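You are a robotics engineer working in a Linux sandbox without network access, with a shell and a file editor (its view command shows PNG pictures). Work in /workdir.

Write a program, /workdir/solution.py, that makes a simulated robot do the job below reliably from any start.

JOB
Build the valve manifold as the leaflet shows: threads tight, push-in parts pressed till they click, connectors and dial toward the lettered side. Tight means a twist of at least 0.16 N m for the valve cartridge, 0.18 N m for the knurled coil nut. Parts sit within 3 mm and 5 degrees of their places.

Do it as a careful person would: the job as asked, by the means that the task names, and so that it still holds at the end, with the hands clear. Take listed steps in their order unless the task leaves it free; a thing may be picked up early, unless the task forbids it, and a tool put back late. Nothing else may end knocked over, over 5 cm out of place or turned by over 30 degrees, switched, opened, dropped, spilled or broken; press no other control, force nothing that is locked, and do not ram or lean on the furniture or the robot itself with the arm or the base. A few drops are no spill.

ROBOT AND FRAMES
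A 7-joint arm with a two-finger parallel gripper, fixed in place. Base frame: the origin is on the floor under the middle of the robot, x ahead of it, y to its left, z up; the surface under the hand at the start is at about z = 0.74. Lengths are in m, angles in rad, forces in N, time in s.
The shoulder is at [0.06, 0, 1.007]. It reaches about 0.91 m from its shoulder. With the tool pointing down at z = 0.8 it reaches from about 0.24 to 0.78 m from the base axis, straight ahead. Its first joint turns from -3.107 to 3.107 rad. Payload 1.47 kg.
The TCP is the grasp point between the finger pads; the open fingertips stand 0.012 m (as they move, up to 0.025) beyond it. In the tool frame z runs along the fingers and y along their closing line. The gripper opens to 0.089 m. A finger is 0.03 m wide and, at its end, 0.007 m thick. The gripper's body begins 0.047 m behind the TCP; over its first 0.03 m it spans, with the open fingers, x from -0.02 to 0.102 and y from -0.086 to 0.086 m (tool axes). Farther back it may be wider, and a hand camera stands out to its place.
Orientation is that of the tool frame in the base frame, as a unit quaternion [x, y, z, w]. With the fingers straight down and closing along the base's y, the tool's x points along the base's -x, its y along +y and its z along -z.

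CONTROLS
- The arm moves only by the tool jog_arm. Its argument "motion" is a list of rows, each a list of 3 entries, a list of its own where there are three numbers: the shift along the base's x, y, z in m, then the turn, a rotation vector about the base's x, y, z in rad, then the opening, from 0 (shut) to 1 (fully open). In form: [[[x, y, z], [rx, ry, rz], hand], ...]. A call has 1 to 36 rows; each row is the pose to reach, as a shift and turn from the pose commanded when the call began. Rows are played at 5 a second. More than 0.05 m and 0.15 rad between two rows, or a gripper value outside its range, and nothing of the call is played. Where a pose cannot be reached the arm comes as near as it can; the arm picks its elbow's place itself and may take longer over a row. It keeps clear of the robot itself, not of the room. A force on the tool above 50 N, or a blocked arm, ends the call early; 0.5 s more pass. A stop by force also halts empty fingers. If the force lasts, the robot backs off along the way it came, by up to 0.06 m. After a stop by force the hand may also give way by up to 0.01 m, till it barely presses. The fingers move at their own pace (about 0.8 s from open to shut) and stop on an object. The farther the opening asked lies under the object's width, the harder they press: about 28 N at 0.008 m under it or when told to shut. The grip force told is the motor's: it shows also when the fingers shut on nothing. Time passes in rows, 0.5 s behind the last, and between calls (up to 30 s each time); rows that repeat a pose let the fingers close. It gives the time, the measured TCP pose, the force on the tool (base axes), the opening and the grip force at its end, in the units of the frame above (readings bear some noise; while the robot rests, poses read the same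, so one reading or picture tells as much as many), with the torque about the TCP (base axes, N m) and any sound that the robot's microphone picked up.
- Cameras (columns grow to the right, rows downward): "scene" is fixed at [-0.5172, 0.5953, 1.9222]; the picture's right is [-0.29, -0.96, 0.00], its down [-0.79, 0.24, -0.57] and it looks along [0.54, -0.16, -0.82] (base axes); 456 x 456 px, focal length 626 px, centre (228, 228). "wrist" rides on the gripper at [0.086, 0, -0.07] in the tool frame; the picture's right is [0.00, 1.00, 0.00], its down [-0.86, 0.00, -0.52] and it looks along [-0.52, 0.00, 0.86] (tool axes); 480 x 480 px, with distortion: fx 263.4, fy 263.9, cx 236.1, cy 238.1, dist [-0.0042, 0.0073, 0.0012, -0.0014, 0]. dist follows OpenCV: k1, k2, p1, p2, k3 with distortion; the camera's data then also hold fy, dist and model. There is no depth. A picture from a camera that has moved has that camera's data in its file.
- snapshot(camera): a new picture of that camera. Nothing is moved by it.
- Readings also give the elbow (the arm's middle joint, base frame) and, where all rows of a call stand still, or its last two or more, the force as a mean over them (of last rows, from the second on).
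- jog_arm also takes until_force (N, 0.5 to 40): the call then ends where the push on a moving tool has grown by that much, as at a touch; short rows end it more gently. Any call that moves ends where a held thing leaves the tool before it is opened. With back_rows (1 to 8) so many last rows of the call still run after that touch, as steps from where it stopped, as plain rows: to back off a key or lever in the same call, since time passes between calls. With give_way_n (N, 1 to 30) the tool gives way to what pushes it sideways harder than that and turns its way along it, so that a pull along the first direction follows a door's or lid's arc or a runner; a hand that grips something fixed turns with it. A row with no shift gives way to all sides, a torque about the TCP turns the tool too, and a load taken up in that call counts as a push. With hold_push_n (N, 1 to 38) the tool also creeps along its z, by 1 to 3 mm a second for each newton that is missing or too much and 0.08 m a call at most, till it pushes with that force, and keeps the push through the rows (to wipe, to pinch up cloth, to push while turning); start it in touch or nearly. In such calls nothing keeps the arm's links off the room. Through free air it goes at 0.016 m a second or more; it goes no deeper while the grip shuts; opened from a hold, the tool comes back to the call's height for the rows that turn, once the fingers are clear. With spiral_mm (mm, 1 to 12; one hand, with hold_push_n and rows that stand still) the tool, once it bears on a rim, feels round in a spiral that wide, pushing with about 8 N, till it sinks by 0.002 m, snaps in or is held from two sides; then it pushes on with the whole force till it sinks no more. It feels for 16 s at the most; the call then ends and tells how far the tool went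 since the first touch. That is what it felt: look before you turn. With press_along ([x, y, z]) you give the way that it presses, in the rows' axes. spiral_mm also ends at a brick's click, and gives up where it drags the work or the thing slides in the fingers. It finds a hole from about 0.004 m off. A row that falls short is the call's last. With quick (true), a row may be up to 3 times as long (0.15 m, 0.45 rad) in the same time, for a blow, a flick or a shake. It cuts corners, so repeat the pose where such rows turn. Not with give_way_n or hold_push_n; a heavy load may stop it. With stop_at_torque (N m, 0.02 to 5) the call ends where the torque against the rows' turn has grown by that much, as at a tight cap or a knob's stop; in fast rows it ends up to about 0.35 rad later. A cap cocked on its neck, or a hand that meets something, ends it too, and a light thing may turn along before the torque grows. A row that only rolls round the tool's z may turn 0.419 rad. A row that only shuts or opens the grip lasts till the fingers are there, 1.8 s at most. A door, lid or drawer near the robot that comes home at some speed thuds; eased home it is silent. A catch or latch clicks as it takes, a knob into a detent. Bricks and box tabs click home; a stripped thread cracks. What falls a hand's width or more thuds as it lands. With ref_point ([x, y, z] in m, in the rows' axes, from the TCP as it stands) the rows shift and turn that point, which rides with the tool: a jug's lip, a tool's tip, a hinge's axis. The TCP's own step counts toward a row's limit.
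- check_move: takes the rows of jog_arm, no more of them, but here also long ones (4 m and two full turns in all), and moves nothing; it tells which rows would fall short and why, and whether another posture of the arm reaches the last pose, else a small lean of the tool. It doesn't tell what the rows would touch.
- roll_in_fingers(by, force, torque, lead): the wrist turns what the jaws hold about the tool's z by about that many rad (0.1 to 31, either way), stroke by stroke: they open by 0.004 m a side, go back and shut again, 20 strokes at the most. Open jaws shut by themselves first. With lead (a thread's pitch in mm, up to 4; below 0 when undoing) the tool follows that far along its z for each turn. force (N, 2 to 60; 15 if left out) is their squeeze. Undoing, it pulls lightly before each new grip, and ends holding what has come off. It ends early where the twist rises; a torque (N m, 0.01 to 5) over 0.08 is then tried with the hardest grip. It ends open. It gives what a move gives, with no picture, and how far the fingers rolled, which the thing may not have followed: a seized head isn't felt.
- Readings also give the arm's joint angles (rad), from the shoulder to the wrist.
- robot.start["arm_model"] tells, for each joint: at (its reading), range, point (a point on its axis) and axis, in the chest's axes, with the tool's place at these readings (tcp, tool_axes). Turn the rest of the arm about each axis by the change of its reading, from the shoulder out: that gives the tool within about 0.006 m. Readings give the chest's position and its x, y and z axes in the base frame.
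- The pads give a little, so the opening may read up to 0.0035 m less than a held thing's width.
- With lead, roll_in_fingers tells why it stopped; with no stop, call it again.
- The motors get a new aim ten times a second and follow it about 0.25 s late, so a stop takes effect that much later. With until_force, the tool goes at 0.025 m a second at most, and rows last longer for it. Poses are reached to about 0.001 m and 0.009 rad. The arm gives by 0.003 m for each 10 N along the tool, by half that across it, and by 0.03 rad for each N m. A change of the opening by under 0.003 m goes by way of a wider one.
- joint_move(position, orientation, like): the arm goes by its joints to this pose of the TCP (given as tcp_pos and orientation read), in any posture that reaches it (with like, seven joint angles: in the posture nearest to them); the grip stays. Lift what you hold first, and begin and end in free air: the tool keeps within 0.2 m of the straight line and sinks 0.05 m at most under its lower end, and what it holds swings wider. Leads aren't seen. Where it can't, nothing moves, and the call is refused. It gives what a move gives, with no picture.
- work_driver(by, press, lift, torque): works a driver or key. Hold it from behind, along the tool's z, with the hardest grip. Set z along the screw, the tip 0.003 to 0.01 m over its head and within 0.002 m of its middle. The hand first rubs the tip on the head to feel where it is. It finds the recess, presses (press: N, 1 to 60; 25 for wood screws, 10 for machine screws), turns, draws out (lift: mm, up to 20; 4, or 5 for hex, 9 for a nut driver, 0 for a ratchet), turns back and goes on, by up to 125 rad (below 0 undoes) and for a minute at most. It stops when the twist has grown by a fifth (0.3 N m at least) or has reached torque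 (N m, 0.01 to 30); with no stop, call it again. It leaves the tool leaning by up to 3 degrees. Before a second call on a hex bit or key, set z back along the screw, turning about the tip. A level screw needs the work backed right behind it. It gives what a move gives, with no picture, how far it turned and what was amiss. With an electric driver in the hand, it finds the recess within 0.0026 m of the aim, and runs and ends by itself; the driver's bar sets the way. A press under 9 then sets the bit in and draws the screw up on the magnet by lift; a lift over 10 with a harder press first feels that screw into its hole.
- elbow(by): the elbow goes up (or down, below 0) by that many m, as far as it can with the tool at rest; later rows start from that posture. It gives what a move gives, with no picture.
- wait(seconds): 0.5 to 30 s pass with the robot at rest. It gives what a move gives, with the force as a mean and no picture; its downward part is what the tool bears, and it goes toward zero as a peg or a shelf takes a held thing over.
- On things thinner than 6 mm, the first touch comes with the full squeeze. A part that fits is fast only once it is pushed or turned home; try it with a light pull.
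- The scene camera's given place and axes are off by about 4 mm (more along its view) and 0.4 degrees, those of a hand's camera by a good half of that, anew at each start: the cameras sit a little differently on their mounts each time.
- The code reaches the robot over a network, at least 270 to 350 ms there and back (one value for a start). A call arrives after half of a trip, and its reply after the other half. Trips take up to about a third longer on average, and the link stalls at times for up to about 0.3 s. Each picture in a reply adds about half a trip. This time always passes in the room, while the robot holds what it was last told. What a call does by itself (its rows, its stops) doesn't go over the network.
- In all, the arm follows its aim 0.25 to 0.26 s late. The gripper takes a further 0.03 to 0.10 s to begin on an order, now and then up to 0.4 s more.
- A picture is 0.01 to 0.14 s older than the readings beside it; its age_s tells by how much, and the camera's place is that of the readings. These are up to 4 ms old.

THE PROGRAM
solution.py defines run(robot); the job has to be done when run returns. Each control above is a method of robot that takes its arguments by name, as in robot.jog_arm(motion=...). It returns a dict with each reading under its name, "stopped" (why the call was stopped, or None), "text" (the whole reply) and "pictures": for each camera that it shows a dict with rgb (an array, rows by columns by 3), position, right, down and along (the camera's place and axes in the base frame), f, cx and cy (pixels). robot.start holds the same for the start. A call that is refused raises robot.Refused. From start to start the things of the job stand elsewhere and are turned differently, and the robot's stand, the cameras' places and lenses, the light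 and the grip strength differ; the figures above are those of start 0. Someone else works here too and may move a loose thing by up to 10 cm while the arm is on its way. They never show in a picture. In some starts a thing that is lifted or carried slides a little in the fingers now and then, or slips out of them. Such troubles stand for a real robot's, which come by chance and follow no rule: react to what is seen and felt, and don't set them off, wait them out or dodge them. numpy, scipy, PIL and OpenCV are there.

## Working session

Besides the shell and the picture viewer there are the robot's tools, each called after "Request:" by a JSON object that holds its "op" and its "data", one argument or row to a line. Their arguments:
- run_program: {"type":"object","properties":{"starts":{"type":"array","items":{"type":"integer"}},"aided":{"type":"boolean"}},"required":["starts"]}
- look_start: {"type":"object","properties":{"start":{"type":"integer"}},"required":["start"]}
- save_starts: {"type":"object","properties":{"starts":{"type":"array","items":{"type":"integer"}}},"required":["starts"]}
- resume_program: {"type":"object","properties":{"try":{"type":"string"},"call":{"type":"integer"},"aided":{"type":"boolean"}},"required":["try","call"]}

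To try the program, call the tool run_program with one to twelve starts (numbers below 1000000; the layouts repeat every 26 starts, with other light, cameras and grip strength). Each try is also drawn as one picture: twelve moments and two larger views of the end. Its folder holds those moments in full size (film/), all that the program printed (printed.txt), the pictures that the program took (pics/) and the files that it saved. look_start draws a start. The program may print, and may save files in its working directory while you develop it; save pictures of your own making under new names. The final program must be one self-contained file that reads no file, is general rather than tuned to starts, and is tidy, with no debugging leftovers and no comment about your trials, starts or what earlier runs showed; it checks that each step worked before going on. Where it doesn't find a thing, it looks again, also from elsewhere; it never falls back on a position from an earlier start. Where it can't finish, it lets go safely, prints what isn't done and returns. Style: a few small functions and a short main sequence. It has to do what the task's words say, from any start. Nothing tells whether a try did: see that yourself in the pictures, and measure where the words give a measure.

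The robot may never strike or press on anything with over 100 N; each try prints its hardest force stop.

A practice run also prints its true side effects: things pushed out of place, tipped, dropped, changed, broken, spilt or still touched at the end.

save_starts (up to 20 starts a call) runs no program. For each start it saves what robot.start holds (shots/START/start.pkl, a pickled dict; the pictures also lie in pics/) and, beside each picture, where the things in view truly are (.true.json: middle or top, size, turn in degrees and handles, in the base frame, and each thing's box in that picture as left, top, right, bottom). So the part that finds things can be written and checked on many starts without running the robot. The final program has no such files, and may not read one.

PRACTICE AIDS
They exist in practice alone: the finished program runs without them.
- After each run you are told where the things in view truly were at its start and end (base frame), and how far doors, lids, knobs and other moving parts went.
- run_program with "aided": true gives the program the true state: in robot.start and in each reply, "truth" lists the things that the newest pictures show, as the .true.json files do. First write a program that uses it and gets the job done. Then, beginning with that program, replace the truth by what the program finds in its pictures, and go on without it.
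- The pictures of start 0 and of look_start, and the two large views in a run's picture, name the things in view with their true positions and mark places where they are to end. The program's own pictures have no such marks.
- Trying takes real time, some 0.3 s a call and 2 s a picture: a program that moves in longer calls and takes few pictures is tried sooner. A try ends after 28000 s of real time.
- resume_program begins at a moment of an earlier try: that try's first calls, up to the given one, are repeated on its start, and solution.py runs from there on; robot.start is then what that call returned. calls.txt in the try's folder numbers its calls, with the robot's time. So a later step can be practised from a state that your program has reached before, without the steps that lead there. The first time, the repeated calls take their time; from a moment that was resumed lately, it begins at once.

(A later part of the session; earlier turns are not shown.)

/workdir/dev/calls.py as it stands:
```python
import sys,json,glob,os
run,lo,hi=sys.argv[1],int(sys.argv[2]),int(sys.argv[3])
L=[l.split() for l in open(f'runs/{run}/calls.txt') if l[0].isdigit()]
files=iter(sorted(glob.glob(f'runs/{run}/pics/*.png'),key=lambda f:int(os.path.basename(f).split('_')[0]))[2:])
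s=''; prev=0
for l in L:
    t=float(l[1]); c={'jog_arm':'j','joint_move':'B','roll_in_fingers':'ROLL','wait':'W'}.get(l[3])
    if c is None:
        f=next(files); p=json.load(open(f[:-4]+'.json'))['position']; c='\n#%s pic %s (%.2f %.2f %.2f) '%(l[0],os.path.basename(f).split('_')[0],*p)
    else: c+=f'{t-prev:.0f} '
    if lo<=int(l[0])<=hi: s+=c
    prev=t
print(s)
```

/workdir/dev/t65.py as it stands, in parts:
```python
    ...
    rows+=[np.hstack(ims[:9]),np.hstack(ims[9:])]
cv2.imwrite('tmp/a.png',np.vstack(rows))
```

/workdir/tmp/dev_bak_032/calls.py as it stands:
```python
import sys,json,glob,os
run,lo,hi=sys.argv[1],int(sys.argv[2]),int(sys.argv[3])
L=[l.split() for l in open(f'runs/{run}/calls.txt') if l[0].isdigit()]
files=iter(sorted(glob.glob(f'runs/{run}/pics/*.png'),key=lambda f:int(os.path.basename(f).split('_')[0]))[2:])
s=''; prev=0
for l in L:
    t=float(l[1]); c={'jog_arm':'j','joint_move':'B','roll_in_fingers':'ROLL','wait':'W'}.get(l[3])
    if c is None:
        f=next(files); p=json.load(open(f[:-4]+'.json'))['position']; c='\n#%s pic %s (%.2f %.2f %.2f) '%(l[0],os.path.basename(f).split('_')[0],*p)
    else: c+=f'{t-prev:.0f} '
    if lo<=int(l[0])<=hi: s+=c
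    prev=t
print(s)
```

Request:
{"op": "run_program", "data": {
  "starts": [260,263,269,271,274,275,278,280,281,282,284,285]
}}

```text
start 260: the program ran to its end; ended at 1700 s after 739 calls; force stops 0; side effects: none; picture: runs/034_start260/film.png
truly, at the start (base frame, m): gauze strainer middle [0.45, 0.144, 0.749], turned -8.0 degrees; solenoid coil middle [0.469, 0.493, 0.76], turned 174.0 degrees; gauze strainer middle [0.095, 0.411, 0.749], turned -5.0 degrees; solenoid coil middle [0.274, 0.316, 0.76], turned 63.0 degrees; steel poppet middle [0.009, 0.516, 0.751], turned 146.0 degrees; steel poppet middle [0.182, 0.382, 0.751], turned -1.0 degrees; valve cartridge middle [0.108, 0.768, 0.778], turned -30.0 degrees; knurled coil nut middle [0.618, 0.091, 0.747], turned -61.0 degrees; coil connector middle [0.492, 0.303, 0.757], turned 9.0 degrees; valve cartridge middle [0.231, 0.682, 0.751], turned 128.0 degrees; knurled coil nut middle [0.316, 0.198, 0.747], turned -139.0 degrees; coil connector middle [0.244, 0.227, 0.757], turned -138.0 degrees; brass bung middle [0.172, 0.706, 0.752], turned -110.0 degrees; brass bung middle [-0.071, 0.628, 0.752], turned -120.0 degrees; red dust stopper middle [0.071, 0.514, 0.751], turned 91.0 degrees; red dust stopper middle [0.055, 0.448, 0.751], turned -68.0 degrees
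truly, at the end (base frame, m): solenoid coil middle [0.33, 0.445, 0.814], turned -44.0 degrees; solenoid coil middle [0.277, 0.499, 0.814], turned -45.0 degrees; valve cartridge middle [0.287, 0.509, 0.804], turned -25.0 degrees; knurled coil nut middle [0.34, 0.456, 0.842], turned -73.0 degrees; coil connector middle [0.262, 0.485, 0.832], turned -45.0 degrees; valve cartridge middle [0.34, 0.456, 0.804], turned -178.0 degrees; knurled coil nut middle [0.287, 0.509, 0.842], turned 180.0 degrees; coil connector middle [0.316, 0.431, 0.832], turned 135.0 degrees; brass bung middle [0.331, 0.378, 0.784], turned -140.0 degrees; brass bung middle [0.363, 0.345, 0.784], turned -176.0 degrees; red dust stopper middle [0.266, 0.443, 0.785], turned 65.0 degrees; red dust stopper middle [0.298, 0.41, 0.785], turned -105.0 degrees; red dust stopper middle [0.233, 0.476, 0.785], turned 3.0 degrees; small pressure gauge middle [0.397, 0.399, 0.803], turned -45.0 degrees; machined manifold block middle [0.322, 0.435, 0.761], turned -45.0 degrees; leaflet middle [0.517, 0.669, 0.873], turned -46.0 degrees
The manifold is built.

start 263: the program ran to its end; ended at 1723 s after 735 calls; force stops 0; side effects: none; picture: runs/034_start263/film.png
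truly, at the start (base frame, m): gauze strainer middle [0.529, -0.111, 0.749], turned -64.0 degrees; solenoid coil middle [0.525, -0.187, 0.76], turned -131.0 degrees; gauze strainer middle [0.606, -0.127, 0.749], turned 161.0 degrees; solenoid coil middle [0.602, 0.011, 0.76], turned -71.0 degrees; steel poppet middle [0.352, 0.413, 0.751], turned 154.0 degrees; steel poppet middle [0.546, 0.505, 0.751], turned 26.0 degrees; valve cartridge middle [0.455, 0.612, 0.778], turned -34.0 degrees; knurled coil nut middle [0.383, -0.336, 0.747], turned -141.0 degrees; coil connector middle [0.309, 0.002, 0.757], turned 151.0 degrees; valve cartridge middle [0.382, 0.008, 0.778], turned 110.0 degrees; knurled coil nut middle [0.306, -0.294, 0.747], turned -131.0 degrees; coil connector middle [0.375, -0.181, 0.757], turned 170.0 degrees; brass bung middle [0.564, 0.165, 0.752], turned 10.0 degrees; brass bung middle [0.359, -0.05, 0.752], turned 28.0 degrees; red dust stopper middle [0.535, 0.452, 0.751], turned 5.0 degrees; red dust stopper middle [0.28, 0.203, 0.751], turned 145.0 degrees
truly, at the end (base frame, m): solenoid coil middle [0.498, 0.081, 0.814], turned -89.0 degrees; solenoid coil middle [0.498, 0.156, 0.814], turned -88.0 degrees; valve cartridge middle [0.513, 0.081, 0.804], turned -81.0 degrees; knurled coil nut middle [0.513, 0.081, 0.842], turned 61.0 degrees; coil connector middle [0.478, 0.156, 0.832], turned 90.0 degrees; valve cartridge middle [0.513, 0.157, 0.804], turned -30.0 degrees; knurled coil nut middle [0.513, 0.157, 0.842], turned -128.0 degrees; coil connector middle [0.478, 0.081, 0.832], turned -90.0 degrees; brass bung middle [0.451, 0.034, 0.784], turned 0.0 degrees; brass bung middle [0.451, -0.012, 0.784], turned 43.0 degrees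; red dust stopper middle [0.451, 0.126, 0.785], turned 24.0 degrees; red dust stopper middle [0.451, 0.172, 0.785], turned 127.0 degrees; red dust stopper middle [0.451, 0.08, 0.785], turned -13.0 degrees; small pressure gauge middle [0.513, 0.001, 0.803], turned -90.0 degrees; machined manifold block middle [0.485, 0.079, 0.761], turned -90.0 degrees; leaflet middle [0.798, 0.063, 0.873], turned -92.0 degrees
The manifold is built.

start 269: the program ran to its end; ended at 1831 s after 818 calls; force stops 0; side effects: none; picture: runs/034_start269/film.png
truly, at the start (base frame, m): gauze strainer middle [0.726, 0.242, 0.749], turned -170.0 degrees; solenoid coil middle [0.499, 0.415, 0.76], turned -73.0 degrees; gauze strainer middle [0.461, 0.296, 0.749], turned 106.0 degrees; solenoid coil middle [0.612, 0.342, 0.76], turned 166.0 degrees; steel poppet middle [0.448, 0.474, 0.751], turned 70.0 degrees; steel poppet middle [0.288, 0.195, 0.751], turned 114.0 degrees; valve cartridge middle [0.092, 0.753, 0.778], turned -48.0 degrees; knurled coil nut middle [0.283, 0.219, 0.747], turned -69.0 degrees; coil connector middle [0.349, 0.154, 0.757], turned -119.0 degrees; valve cartridge middle [0.264, 0.674, 0.778], turned 60.0 degrees; knurled coil nut middle [0.563, 0.13, 0.747], turned 31.0 degrees; coil connector middle [0.703, 0.167, 0.757], turned -3.0 degrees; brass bung middle [0.162, 0.398, 0.752], turned -169.0 degrees; brass bung middle [0.163, 0.725, 0.752], turned -133.0 degrees; red dust stopper middle [0.256, 0.554, 0.751], turned 169.0 degrees; red dust stopper middle [0.128, 0.722, 0.749], turned -45.0 degrees
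truly, at the end (base frame, m): solenoid coil middle [0.311, 0.464, 0.814], turned -44.0 degrees; solenoid coil middle [0.365, 0.411, 0.814], turned -45.0 degrees; valve cartridge middle [0.322, 0.475, 0.804], turned 108.0 degrees; knurled coil nut middle [0.322, 0.475, 0.842], turned -113.0 degrees; coil connector middle [0.297, 0.45, 0.832], turned -45.0 degrees; valve cartridge middle [0.375, 0.421, 0.804], turned 59.0 degrees; knurled coil nut middle [0.375, 0.421, 0.842], turned 6.0 degrees; coil connector middle [0.35, 0.396, 0.832], turned -45.0 degrees; brass bung middle [0.365, 0.343, 0.784], turned 159.0 degrees; brass bung middle [0.398, 0.31, 0.784], turned -137.0 degrees; red dust stopper middle [0.268, 0.441, 0.785], turned 177.0 degrees; red dust stopper middle [0.333, 0.375, 0.785], turned -65.0 degrees; red dust stopper middle [0.301, 0.408, 0.785], turned -142.0 degrees; small pressure gauge middle [0.432, 0.364, 0.803], turned -45.0 degrees; machined manifold block middle [0.357, 0.4, 0.761], turned -45.0 degrees; leaflet middle [0.574, 0.649, 0.873], turned -42.0 degrees
The manifold is built.

start 271: the program ran to its end; ended at 1675 s after 734 calls; force stops 0; side effects: none; picture: runs/034_start271/film.png
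truly, at the start (base frame, m): gauze strainer middle [0.71, 0.117, 0.749], turned 155.0 degrees; solenoid coil middle [0.362, 0.217, 0.76], turned -175.0 degrees; gauze strainer middle [0.252, 0.186, 0.749], turned 29.0 degrees; solenoid coil middle [0.591, 0.146, 0.76], turned 26.0 degrees; steel poppet middle [0.298, 0.642, 0.751], turned 159.0 degrees; steel poppet middle [0.267, 0.248, 0.751], turned -142.0 degrees; valve cartridge middle [0.29, 0.77, 0.778], turned -96.0 degrees; knurled coil nut middle [0.698, 0.038, 0.747], turned 116.0 degrees; coil connector middle [0.248, 0.387, 0.757], turned -133.0 degrees; valve cartridge middle [0.156, 0.405, 0.778], turned -112.0 degrees; knurled coil nut middle [0.503, 0.219, 0.747], turned 88.0 degrees; coil connector middle [0.527, 0.459, 0.757], turned 149.0 degrees; brass bung middle [0.493, 0.489, 0.752], turned -113.0 degrees; brass bung middle [0.544, 0.375, 0.752], turned 155.0 degrees; red dust stopper middle [0.038, 0.697, 0.749], turned 50.0 degrees; red dust stopper middle [0.223, 0.607, 0.751], turned 77.0 degrees
truly, at the end (base frame, m): solenoid coil middle [0.346, 0.428, 0.814], turned -45.0 degrees; solenoid coil middle [0.4, 0.375, 0.814], turned -45.0 degrees; valve cartridge middle [0.411, 0.385, 0.804], turned -135.0 degrees; knurled coil nut middle [0.411, 0.385, 0.842], turned 99.0 degrees; coil connector middle [0.332, 0.414, 0.832], turned 135.0 degrees; valve cartridge middle [0.357, 0.439, 0.804], turned -133.0 degrees; knurled coil nut middle [0.357, 0.439, 0.842], turned 66.0 degrees; coil connector middle [0.385, 0.36, 0.832], turned 135.0 degrees; brass bung middle [0.434, 0.275, 0.784], turned -67.0 degrees; brass bung middle [0.401, 0.307, 0.784], turned 167.0 degrees; red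 dust stopper middle [0.368, 0.34, 0.785], turned -110.0 degrees; red dust stopper middle [0.303, 0.405, 0.785], turned 93.0 degrees; red dust stopper middle [0.336, 0.372, 0.785], turned -27.0 degrees; small pressure gauge middle [0.467, 0.329, 0.803], turned -46.0 degrees; machined manifold block middle [0.392, 0.364, 0.761], turned -45.0 degrees; leaflet middle [0.575, 0.662, 0.873], turned -41.0 degrees
The manifold is built.

start 274: the program ran to its end; ended at 1644 s after 722 calls; force stops 0; side effects: none; picture: runs/034_start274/film.png
truly, at the start (base frame, m): gauze strainer middle [0.441, 0.189, 0.749], turned 170.0 degrees; solenoid coil middle [0.635, 0.248, 0.76], turned 16.0 degrees; gauze strainer middle [0.618, 0.326, 0.749], turned -33.0 degrees; solenoid coil middle [0.824, 0.052, 0.76], turned 8.0 degrees; steel poppet middle [0.418, 0.237, 0.751], turned 94.0 degrees; steel poppet middle [0.263, 0.665, 0.751], turned -12.0 degrees; valve cartridge middle [0.343, 0.614, 0.778], turned -142.0 degrees; knurled coil nut middle [0.669, 0.069, 0.747], turned -26.0 degrees; coil connector middle [0.642, -0.046, 0.757], turned 44.0 degrees; valve cartridge middle [0.148, 0.44, 0.778], turned -116.0 degrees; knurled coil nut middle [0.635, 0.135, 0.747], turned -172.0 degrees; coil connector middle [0.498, 0.168, 0.757], turned 4.0 degrees; brass bung middle [0.322, 0.296, 0.752], turned 7.0 degrees; brass bung middle [0.066, 0.568, 0.752], turned 96.0 degrees; red dust stopper middle [0.211, 0.378, 0.751], turned 52.0 degrees; red dust stopper middle [0.17, 0.714, 0.751], turned 87.0 degrees
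truly, at the end (base frame, m): solenoid coil middle [0.417, 0.428, 0.814], turned -46.0 degrees; solenoid coil middle [0.47, 0.374, 0.814], turned -46.0 degrees; valve cartridge middle [0.428, 0.438, 0.804], turned -161.0 degrees; knurled coil nut middle [0.481, 0.384, 0.842], turned -44.0 degrees; coil connector middle [0.456, 0.36, 0.832], turned 135.0 degrees; valve cartridge middle [0.481, 0.384, 0.804], turned -149.0 degrees; knurled coil nut middle [0.428, 0.438, 0.842], turned 148.0 degrees; coil connector middle [0.403, 0.414, 0.832], turned -46.0 degrees; brass bung middle [0.47, 0.306, 0.784], turned -15.0 degrees; brass bung middle [0.503, 0.273, 0.784], turned 36.0 degrees; red dust stopper middle [0.374, 0.405, 0.785], turned 39.0 degrees; red dust stopper middle [0.438, 0.339, 0.785], turned 121.0 degrees; red dust stopper middle [0.406, 0.372, 0.785], turned -71.0 degrees; small pressure gauge middle [0.537, 0.327, 0.803], turned -46.0 degrees; machined manifold block middle [0.463, 0.363, 0.761], turned -46.0 degrees; leaflet middle [0.55, 0.635, 0.873], turned -50.0 degrees
The manifold is built.

start 275: the program ran to its end; ended at 1639 s after 725 calls; force stops 0; side effects: none; picture: runs/034_start275/film.png
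truly, at the start (base frame, m): gauze strainer middle [0.395, -0.214, 0.749], turned -24.0 degrees; solenoid coil middle [0.402, -0.377, 0.76], turned 138.0 degrees; gauze strainer middle [0.344, -0.034, 0.749], turned 6.0 degrees; solenoid coil middle [0.611, -0.016, 0.76], turned -180.0 degrees; steel poppet middle [0.33, -0.015, 0.751], turned 28.0 degrees; steel poppet middle [0.519, 0.501, 0.751], turned -159.0 degrees; valve cartridge middle [0.616, 0.295, 0.778], turned -152.0 degrees; knurled coil nut middle [0.376, -0.125, 0.747], turned 74.0 degrees; coil connector middle [0.33, -0.231, 0.757], turned 119.0 degrees; valve cartridge middle [0.309, 0.251, 0.778], turned 94.0 degrees; knurled coil nut middle [0.31, -0.418, 0.747], turned -127.0 degrees; coil connector middle [0.477, -0.247, 0.757], turned 37.0 degrees; brass bung middle [0.536, 0.331, 0.752], turned 40.0 degrees; brass bung middle [0.301, 0.199, 0.752], turned 166.0 degrees; red dust stopper middle [0.346, 0.152, 0.751], turned 82.0 degrees; red dust stopper middle [0.383, 0.221, 0.751], turned -61.0 degrees
truly, at the end (base frame, m): solenoid coil middle [0.498, 0.032, 0.814], turned -90.0 degrees; solenoid coil middle [0.498, 0.108, 0.814], turned -90.0 degrees; valve cartridge middle [0.513, 0.032, 0.804], turned 178.0 degrees; knurled coil nut middle [0.513, 0.108, 0.842], turned 45.0 degrees; coil connector middle [0.478, 0.032, 0.832], turned 90.0 degrees; valve cartridge middle [0.513, 0.108, 0.804], turned 59.0 degrees; knurled coil nut middle [0.513, 0.032, 0.842], turned -123.0 degrees; coil connector middle [0.478, 0.108, 0.832], turned 90.0 degrees; brass bung middle [0.451, -0.062, 0.784], turned 18.0 degrees; brass bung middle [0.451, -0.016, 0.784], turned 127.0 degrees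; red dust stopper middle [0.451, 0.122, 0.785], turned 73.0 degrees; red dust stopper middle [0.451, 0.076, 0.785], turned -53.0 degrees; red dust stopper middle [0.451, 0.03, 0.785], turned 40.0 degrees; small pressure gauge middle [0.513, -0.048, 0.803], turned -88.0 degrees; machined manifold block middle [0.485, 0.03, 0.761], turned -90.0 degrees; leaflet middle [0.789, 0.107, 0.873], turned -80.0 degrees
The manifold is built.

start 278: the program ran to its end; ended at 1836 s after 778 calls; force stops 0; side effects: none; picture: runs/034_start278/film.png
truly, at the start (base frame, m): gauze strainer middle [0.436, -0.075, 0.749], turned 154.0 degrees; solenoid coil middle [0.639, -0.086, 0.76], turned 113.0 degrees; gauze strainer middle [0.346, 0.087, 0.749], turned 21.0 degrees; solenoid coil middle [0.459, -0.192, 0.76], turned -10.0 degrees; steel poppet middle [0.34, -0.006, 0.751], turned 158.0 degrees; steel poppet middle [0.367, 0.209, 0.751], turned -35.0 degrees; valve cartridge middle [0.345, 0.248, 0.751], turned 80.0 degrees; knurled coil nut middle [0.311, -0.224, 0.747], turned -110.0 degrees; coil connector middle [0.499, -0.096, 0.757], turned 23.0 degrees; valve cartridge middle [0.391, 0.572, 0.778], turned 150.0 degrees; knurled coil nut middle [0.355, -0.073, 0.747], turned 68.0 degrees; coil connector middle [0.573, -0.313, 0.757], turned 129.0 degrees; brass bung middle [0.372, 0.172, 0.752], turned -101.0 degrees; brass bung middle [0.614, 0.167, 0.752], turned 124.0 degrees; red dust stopper middle [0.298, 0.271, 0.751], turned 94.0 degrees; red dust stopper middle [0.584, 0.484, 0.751], turned -42.0 degrees
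truly, at the end (base frame, m): solenoid coil middle [0.499, 0.158, 0.814], turned -90.0 degrees; solenoid coil middle [0.498, 0.082, 0.814], turned -90.0 degrees; valve cartridge middle [0.513, 0.082, 0.804], turned 166.0 degrees; knurled coil nut middle [0.513, 0.082, 0.842], turned -114.0 degrees; coil connector middle [0.479, 0.158, 0.832], turned 90.0 degrees; valve cartridge middle [0.513, 0.158, 0.804], turned 111.0 degrees; knurled coil nut middle [0.513, 0.158, 0.842], turned 39.0 degrees; coil connector middle [0.478, 0.081, 0.832], turned 90.0 degrees; brass bung middle [0.451, 0.034, 0.784], turned -125.0 degrees; brass bung middle [0.451, -0.012, 0.784], turned 101.0 degrees; red dust stopper middle [0.451, 0.172, 0.785], turned 70.0 degrees; red dust stopper middle [0.451, 0.08, 0.785], turned -129.0 degrees; red dust stopper middle [0.451, 0.126, 0.785], turned 49.0 degrees; small pressure gauge middle [0.513, 0.002, 0.803], turned -90.0 degrees; machined manifold block middle [0.485, 0.08, 0.761], turned -90.0 degrees; leaflet middle [0.837, 0.112, 0.873], turned -92.0 degrees
Trouble with the coil: the part slipped in the fingers.
The manifold is built.

start 280: the program ran to its end; ended at 1859 s after 839 calls; force stops 0; side effects: none; picture: runs/034_start280/film.png
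truly, at the start (base frame, m): gauze strainer middle [0.482, -0.144, 0.749], turned 57.0 degrees; solenoid coil middle [0.583, -0.105, 0.76], turned -64.0 degrees; gauze strainer middle [0.445, -0.182, 0.749], turned -165.0 degrees; solenoid coil middle [0.573, -0.214, 0.76], turned -46.0 degrees; steel poppet middle [0.745, 0.061, 0.751], turned -142.0 degrees; steel poppet middle [0.443, 0.121, 0.751], turned -7.0 degrees; valve cartridge middle [0.427, 0.31, 0.778], turned 69.0 degrees; knurled coil nut middle [0.673, -0.246, 0.747], turned -79.0 degrees; coil connector middle [0.525, -0.312, 0.757], turned -7.0 degrees; valve cartridge middle [0.708, 0.178, 0.778], turned -15.0 degrees; knurled coil nut middle [0.413, -0.312, 0.747], turned 117.0 degrees; coil connector middle [0.403, -0.028, 0.757], turned 82.0 degrees; brass bung middle [0.498, 0.568, 0.752], turned 164.0 degrees; brass bung middle [0.445, 0.518, 0.752], turned 104.0 degrees; red dust stopper middle [0.674, 0.492, 0.751], turned 145.0 degrees; red dust stopper middle [0.492, 0.351, 0.751], turned -81.0 degrees
truly, at the end (base frame, m): solenoid coil middle [0.598, 0.157, 0.814], turned -90.0 degrees; solenoid coil middle [0.598, 0.081, 0.814], turned -90.0 degrees; valve cartridge middle [0.613, 0.082, 0.804], turned 49.0 degrees; knurled coil nut middle [0.613, 0.158, 0.842], turned -122.0 degrees; coil connector middle [0.578, 0.081, 0.832], turned 90.0 degrees; valve cartridge middle [0.613, 0.158, 0.804], turned 151.0 degrees; knurled coil nut middle [0.613, 0.082, 0.842], turned 117.0 degrees; coil connector middle [0.578, 0.157, 0.832], turned 90.0 degrees; brass bung middle [0.551, -0.012, 0.784], turned 50.0 degrees; brass bung middle [0.551, 0.034, 0.784], turned 55.0 degrees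; red dust stopper middle [0.551, 0.08, 0.785], turned 155.0 degrees; red dust stopper middle [0.551, 0.172, 0.785], turned -67.0 degrees; red dust stopper middle [0.551, 0.126, 0.785], turned 144.0 degrees; small pressure gauge middle [0.613, 0.002, 0.803], turned -90.0 degrees; machined manifold block middle [0.585, 0.08, 0.761], turned -90.0 degrees; leaflet middle [0.922, 0.091, 0.873], turned -89.0 degrees
Trouble with the poppet: the part slipped in the fingers.
Trouble with the poppet: the part slipped in the fingers.
The manifold is built.

start 281: the program ran to its end; ended at 1650 s after 711 calls; force stops 0; side effects: none; picture: runs/034_start281/film.png
truly, at the start (base frame, m): gauze strainer middle [0.604, 0.114, 0.749], turned 165.0 degrees; solenoid coil middle [0.549, 0.161, 0.76], turned -56.0 degrees; gauze strainer middle [0.708, 0.065, 0.749], turned -26.0 degrees; solenoid coil middle [0.584, 0.25, 0.76], turned -162.0 degrees; steel poppet middle [0.418, 0.517, 0.751], turned -60.0 degrees; steel poppet middle [0.261, 0.237, 0.751], turned -162.0 degrees; valve cartridge middle [0.259, 0.777, 0.778], turned -124.0 degrees; knurled coil nut middle [0.497, 0.278, 0.747], turned -122.0 degrees; coil connector middle [0.438, 0.217, 0.757], turned -9.0 degrees; valve cartridge middle [0.026, 0.768, 0.778], turned 177.0 degrees; knurled coil nut middle [0.592, 0.405, 0.747], turned -50.0 degrees; coil connector middle [0.366, 0.211, 0.757], turned -38.0 degrees; brass bung middle [0.175, 0.353, 0.752], turned -175.0 degrees; brass bung middle [0.102, 0.47, 0.752], turned -131.0 degrees; red dust stopper middle [0.276, 0.564, 0.751], turned -163.0 degrees; red dust stopper middle [0.345, 0.624, 0.751], turned 70.0 degrees
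truly, at the end (base frame, m): solenoid coil middle [0.311, 0.464, 0.814], turned -45.0 degrees; solenoid coil middle [0.365, 0.41, 0.814], turned -45.0 degrees; valve cartridge middle [0.322, 0.475, 0.804], turned -123.0 degrees; knurled coil nut middle [0.322, 0.475, 0.842], turned -156.0 degrees; coil connector middle [0.351, 0.396, 0.832], turned -45.0 degrees; valve cartridge middle [0.375, 0.421, 0.804], turned -178.0 degrees; knurled coil nut middle [0.375, 0.421, 0.842], turned -91.0 degrees; coil connector middle [0.297, 0.45, 0.832], turned -45.0 degrees; brass bung middle [0.365, 0.343, 0.784], turned 157.0 degrees; brass bung middle [0.398, 0.311, 0.784], turned -161.0 degrees; red dust stopper middle [0.268, 0.441, 0.785], turned -130.0 degrees; red dust stopper middle [0.3, 0.408, 0.785], turned 71.0 degrees; red dust stopper middle [0.333, 0.376, 0.785], turned -173.0 degrees; small pressure gauge middle [0.432, 0.364, 0.803], turned -46.0 degrees; machined manifold block middle [0.357, 0.4, 0.761], turned -45.0 degrees; leaflet middle [0.546, 0.69, 0.873], turned -43.0 degrees
The manifold is built.

start 282: the program ran to its end; ended at 1613 s after 712 calls; force stops 0; side effects: none; picture: runs/034_start282/film.png
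truly, at the start (base frame, m): gauze strainer middle [0.43, 0.07, 0.749], turned 62.0 degrees; solenoid coil middle [0.581, 0.171, 0.76], turned -79.0 degrees; gauze strainer middle [0.374, 0.177, 0.749], turned 157.0 degrees; solenoid coil middle [0.553, 0.428, 0.76], turned 122.0 degrees; steel poppet middle [0.366, 0.596, 0.751], turned 66.0 degrees; steel poppet middle [0.479, 0.39, 0.751], turned -134.0 degrees; valve cartridge middle [0.391, 0.538, 0.778], turned -9.0 degrees; knurled coil nut middle [0.531, 0.086, 0.747], turned 113.0 degrees; coil connector middle [0.642, 0.354, 0.757], turned -92.0 degrees; valve cartridge middle [0.317, 0.588, 0.778], turned -138.0 degrees; knurled coil nut middle [0.715, 0.38, 0.747], turned 79.0 degrees; coil connector middle [0.332, 0.228, 0.757], turned 34.0 degrees; brass bung middle [0.023, 0.728, 0.752], turned 52.0 degrees; brass bung middle [0.47, 0.455, 0.752], turned -138.0 degrees; red dust stopper middle [0.038, 0.543, 0.751], turned -118.0 degrees; red dust stopper middle [0.136, 0.315, 0.751], turned -122.0 degrees
truly, at the end (base frame, m): solenoid coil middle [0.365, 0.41, 0.814], turned -44.0 degrees; solenoid coil middle [0.311, 0.464, 0.814], turned -44.0 degrees; valve cartridge middle [0.322, 0.474, 0.804], turned -14.0 degrees; knurled coil nut middle [0.322, 0.474, 0.842], turned 92.0 degrees; coil connector middle [0.351, 0.396, 0.832], turned -45.0 degrees; valve cartridge middle [0.375, 0.421, 0.804], turned -150.0 degrees; knurled coil nut middle [0.375, 0.421, 0.842], turned -21.0 degrees; coil connector middle [0.297, 0.45, 0.832], turned -45.0 degrees; brass bung middle [0.398, 0.31, 0.784], turned -4.0 degrees; brass bung middle [0.366, 0.343, 0.784], turned -145.0 degrees; red dust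 stopper middle [0.333, 0.375, 0.785], turned -137.0 degrees; red dust stopper middle [0.268, 0.44, 0.785], turned -140.0 degrees; red dust stopper middle [0.3, 0.408, 0.785], turned -73.0 degrees; small pressure gauge middle [0.432, 0.364, 0.803], turned -46.0 degrees; machined manifold block middle [0.357, 0.399, 0.761], turned -45.0 degrees; leaflet middle [0.578, 0.643, 0.873], turned -45.0 degrees
The manifold is built.

start 284: the program ran to its end; ended at 1774 s after 786 calls; force stops 0; side effects: none; picture: runs/034_start284/film.png
truly, at the start (base frame, m): gauze strainer middle [0.577, 0.135, 0.749], turned -161.0 degrees; solenoid coil middle [0.452, 0.182, 0.76], turned -15.0 degrees; gauze strainer middle [0.61, 0.188, 0.749], turned -28.0 degrees; solenoid coil middle [0.565, -0.029, 0.76], turned 159.0 degrees; steel poppet middle [0.424, 0.536, 0.751], turned -135.0 degrees; steel poppet middle [0.191, 0.328, 0.751], turned 73.0 degrees; valve cartridge middle [0.157, 0.408, 0.778], turned 10.0 degrees; knurled coil nut middle [0.583, 0.352, 0.747], turned 102.0 degrees; coil connector middle [0.346, 0.213, 0.757], turned -159.0 degrees; valve cartridge middle [0.168, 0.708, 0.778], turned -172.0 degrees; knurled coil nut middle [0.676, 0.074, 0.747], turned -59.0 degrees; coil connector middle [0.409, 0.088, 0.757], turned 179.0 degrees; brass bung middle [0.047, 0.485, 0.752], turned -167.0 degrees; brass bung middle [0.264, 0.272, 0.752], turned -29.0 degrees; red dust stopper middle [0.074, 0.774, 0.751], turned -175.0 degrees; red dust stopper middle [0.245, 0.594, 0.751], turned -75.0 degrees
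truly, at the end (base frame, m): solenoid coil middle [0.312, 0.464, 0.814], turned -45.0 degrees; solenoid coil middle [0.366, 0.409, 0.814], turned -44.0 degrees; valve cartridge middle [0.322, 0.474, 0.804], turned -12.0 degrees; knurled coil nut middle [0.322, 0.474, 0.842], turned 60.0 degrees; coil connector middle [0.298, 0.449, 0.832], turned 135.0 degrees; valve cartridge middle [0.376, 0.42, 0.804], turned 178.0 degrees; knurled coil nut middle [0.376, 0.42, 0.842], turned -63.0 degrees; coil connector middle [0.352, 0.395, 0.832], turned 135.0 degrees; brass bung middle [0.398, 0.31, 0.784], turned 152.0 degrees; brass bung middle [0.366, 0.343, 0.784], turned -39.0 degrees; red dust stopper middle [0.333, 0.375, 0.785], turned 114.0 degrees; red dust stopper middle [0.301, 0.408, 0.785], turned -83.0 degrees; red dust stopper middle [0.268, 0.44, 0.785], turned -77.0 degrees; small pressure gauge middle [0.432, 0.364, 0.803], turned -46.0 degrees; machined manifold block middle [0.357, 0.399, 0.761], turned -45.0 degrees; leaflet middle [0.542, 0.635, 0.873], turned -38.0 degrees
Trouble with the connector: the part slipped in the fingers.
The manifold is built.

start 285: the program ran to its end; ended at 1800 s after 793 calls; force stops 0; side effects: none; picture: runs/034_start285/film.png
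truly, at the start (base frame, m): gauze strainer middle [0.267, 0.348, 0.749], turned 24.0 degrees; solenoid coil middle [0.664, 0.274, 0.76], turned -87.0 degrees; gauze strainer middle [0.657, 0.075, 0.749], turned -43.0 degrees; solenoid coil middle [0.552, 0.107, 0.76], turned 105.0 degrees; steel poppet middle [0.233, 0.72, 0.751], turned -154.0 degrees; steel poppet middle [0.134, 0.53, 0.751], turned 22.0 degrees; valve cartridge middle [0.036, 0.607, 0.778], turned 43.0 degrees; knurled coil nut middle [0.567, 0.217, 0.747], turned 137.0 degrees; coil connector middle [0.777, 0.084, 0.757], turned -130.0 degrees; valve cartridge middle [0.14, 0.426, 0.778], turned 52.0 degrees; knurled coil nut middle [0.386, 0.226, 0.747], turned 4.0 degrees; coil connector middle [0.428, 0.266, 0.757], turned 124.0 degrees; brass bung middle [0.385, 0.634, 0.752], turned 7.0 degrees; brass bung middle [0.294, 0.605, 0.752], turned -175.0 degrees; red dust stopper middle [0.074, 0.54, 0.751], turned 147.0 degrees; red dust stopper middle [0.241, 0.387, 0.751], turned 57.0 degrees
truly, at the end (base frame, m): solenoid coil middle [0.382, 0.463, 0.814], turned -45.0 degrees; solenoid coil middle [0.436, 0.41, 0.814], turned -45.0 degrees; valve cartridge middle [0.446, 0.421, 0.804], turned 2.0 degrees; knurled coil nut middle [0.446, 0.42, 0.842], turned 102.0 degrees; coil connector middle [0.422, 0.395, 0.832], turned -45.0 degrees; valve cartridge middle [0.392, 0.474, 0.804], turned 27.0 degrees; knurled coil nut middle [0.392, 0.474, 0.842], turned -29.0 degrees; coil connector middle [0.368, 0.449, 0.832], turned 135.0 degrees; brass bung middle [0.469, 0.31, 0.784], turned -69.0 degrees; brass bung middle [0.436, 0.343, 0.784], turned -170.0 degrees; red dust stopper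 middle [0.371, 0.408, 0.785], turned 104.0 degrees; red dust stopper middle [0.339, 0.44, 0.785], turned 59.0 degrees; red dust stopper middle [0.404, 0.375, 0.785], turned 149.0 degrees; small pressure gauge middle [0.503, 0.364, 0.803], turned -45.0 degrees; machined manifold block middle [0.428, 0.399, 0.761], turned -45.0 degrees; leaflet middle [0.706, 0.605, 0.873], turned -41.0 degrees
Trouble with the bung: the part slipped in the fingers.
The manifold is built.
```

```bash
cd /workdir; cmp solution.py runs/034_start285/solution.py && echo "final file = tested file"; grep -nE "open\(|pickle|truth|imwrite|start [0-9]|TEST|print\(" solution.py; python -m pyflakes solution.py 2>&1 | head -3; ls runs/034_start280/film; python - <<'E'
import cv2,glob,numpy as np
ims=[]
for d in sorted(glob.glob('runs/034*')):
    im=cv2.imread(d+'/film.png'); h,w=im.shape[:2]
    c=cv2.resize(im[h-int(w*.375):, w//2:],(640,480)); cv2.putText(c,d[-3:],(8,470),0,.9,(0,255,255),2); ims.append(c)
print(h,w)
cv2.imwrite('tmp/a.png',np.vstack([np.hstack(ims[i:i+3]) for i in range(0,12,3)]))
E
```

```text
final file = tested file
1359:            print(f"Trouble with the {subject}: {trouble}.")
1371:    print("Not fitted: " + ", ".join(step.kind for step, _ in to_do) if to_do else "The manifold is built.")
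python3.13: No module named pyflakes
00_0s.png
01_45s.png
02_82s.png
03_116s.png
04_171s.png
05_356s.png
06_620s.png
07_855s.png
08_1107s.png
09_1293s.png
10_1605s.png
11_1859s.png
1000 1280
```

View /workdir/tmp/a.png

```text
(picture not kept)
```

View /workdir/runs/034_start280/film.png

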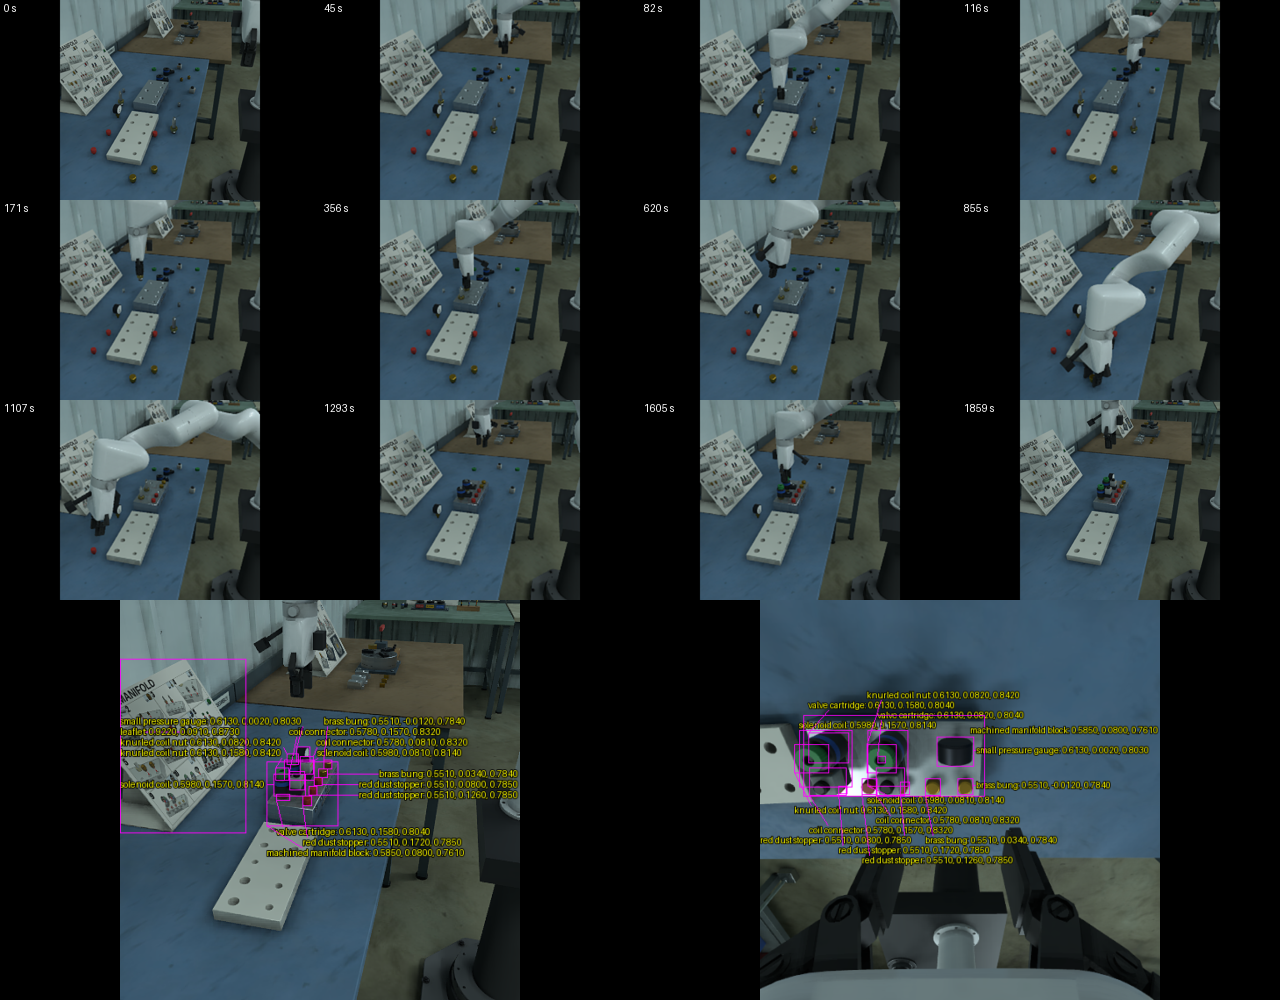

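```bash
cd /workdir; python dev/calls.py 034_start263 700 999 | tail -2; python dev/calls.py 034_start260 700 999 | tail -1; for r in runs/034*; do python dev/calls.py $(basename $r) 0 999 | grep -E " 1\.00\)" | grep -v ROLL | awk -v r=$r '{n=0; for(i=7;i<=NF;i++) if($i ~ /^j/) n++; s=s" "n} END{print r, s}'; done
```

```text
#709 pic 764 (0.37 0.55 0.93) j3 j2 j2 j1 j1 j2 B2 
#717 pic 772 (0.52 0.08 1.00) j2 j2 j2 j1 j2 j8 j2 j2 j1 j1 j2 j2 j1 j2 j2 j2 j1 j2 
#728 pic 788 (0.35 0.46 1.00) j2 j2 j2 j2 j2 j2 j2 j2 j1 j2 j3 
runs/034_start260  0 0 0 9 11 9 10 17 17 9 10 11 6 4 8 8 8 11 8 13 11
runs/034_start263  0 0 0 10 10 12 11 16 16 10 12 10 10 8 8 8 8 12 8 10 18
runs/034_start269  0 0 0 10 10 11 11 17 15 11 11 10 8 4 8 8 8 11 9 11 9
runs/034_start271  0 0 0 10 9 10 10 16 17 10 11 10 5 4 8 9 8 11 9 10 9
runs/034_start274  0 0 0 9 10 11 11 15 15 12 11 11 7 4 8 9 8 10 8 12 10
runs/034_start275  0 0 0 9 9 10 9 16 15 11 10 10 5 6 8 8 8 10 8 11 10
runs/034_start278  0 0 0 9 10 11 9 16 15 9 11 10 5 7 8 8 8 10 8 11 11
runs/034_start280  0 0 0 9 10 10 10 16 16 11 11 11 5 4 9 8 8 10 8 11 9
runs/034_start281  0 0 0 10 12 9 9 15 16 11 11 12 7 4 8 9 8 11 8 12 9
runs/034_start282  0 0 0 10 10 12 10 16 15 11 10 11 5 7 9 8 10 9 12 10
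runs/034_start284  0 0 0 9 9 10 9 16 16 11 11 10 5 4 9 9 8 11 8 8 11 10
runs/034_start285  0 0 0 9 9 10 12 16 16 10 11 11 6 6 8 8 8 10 9 11 11
```

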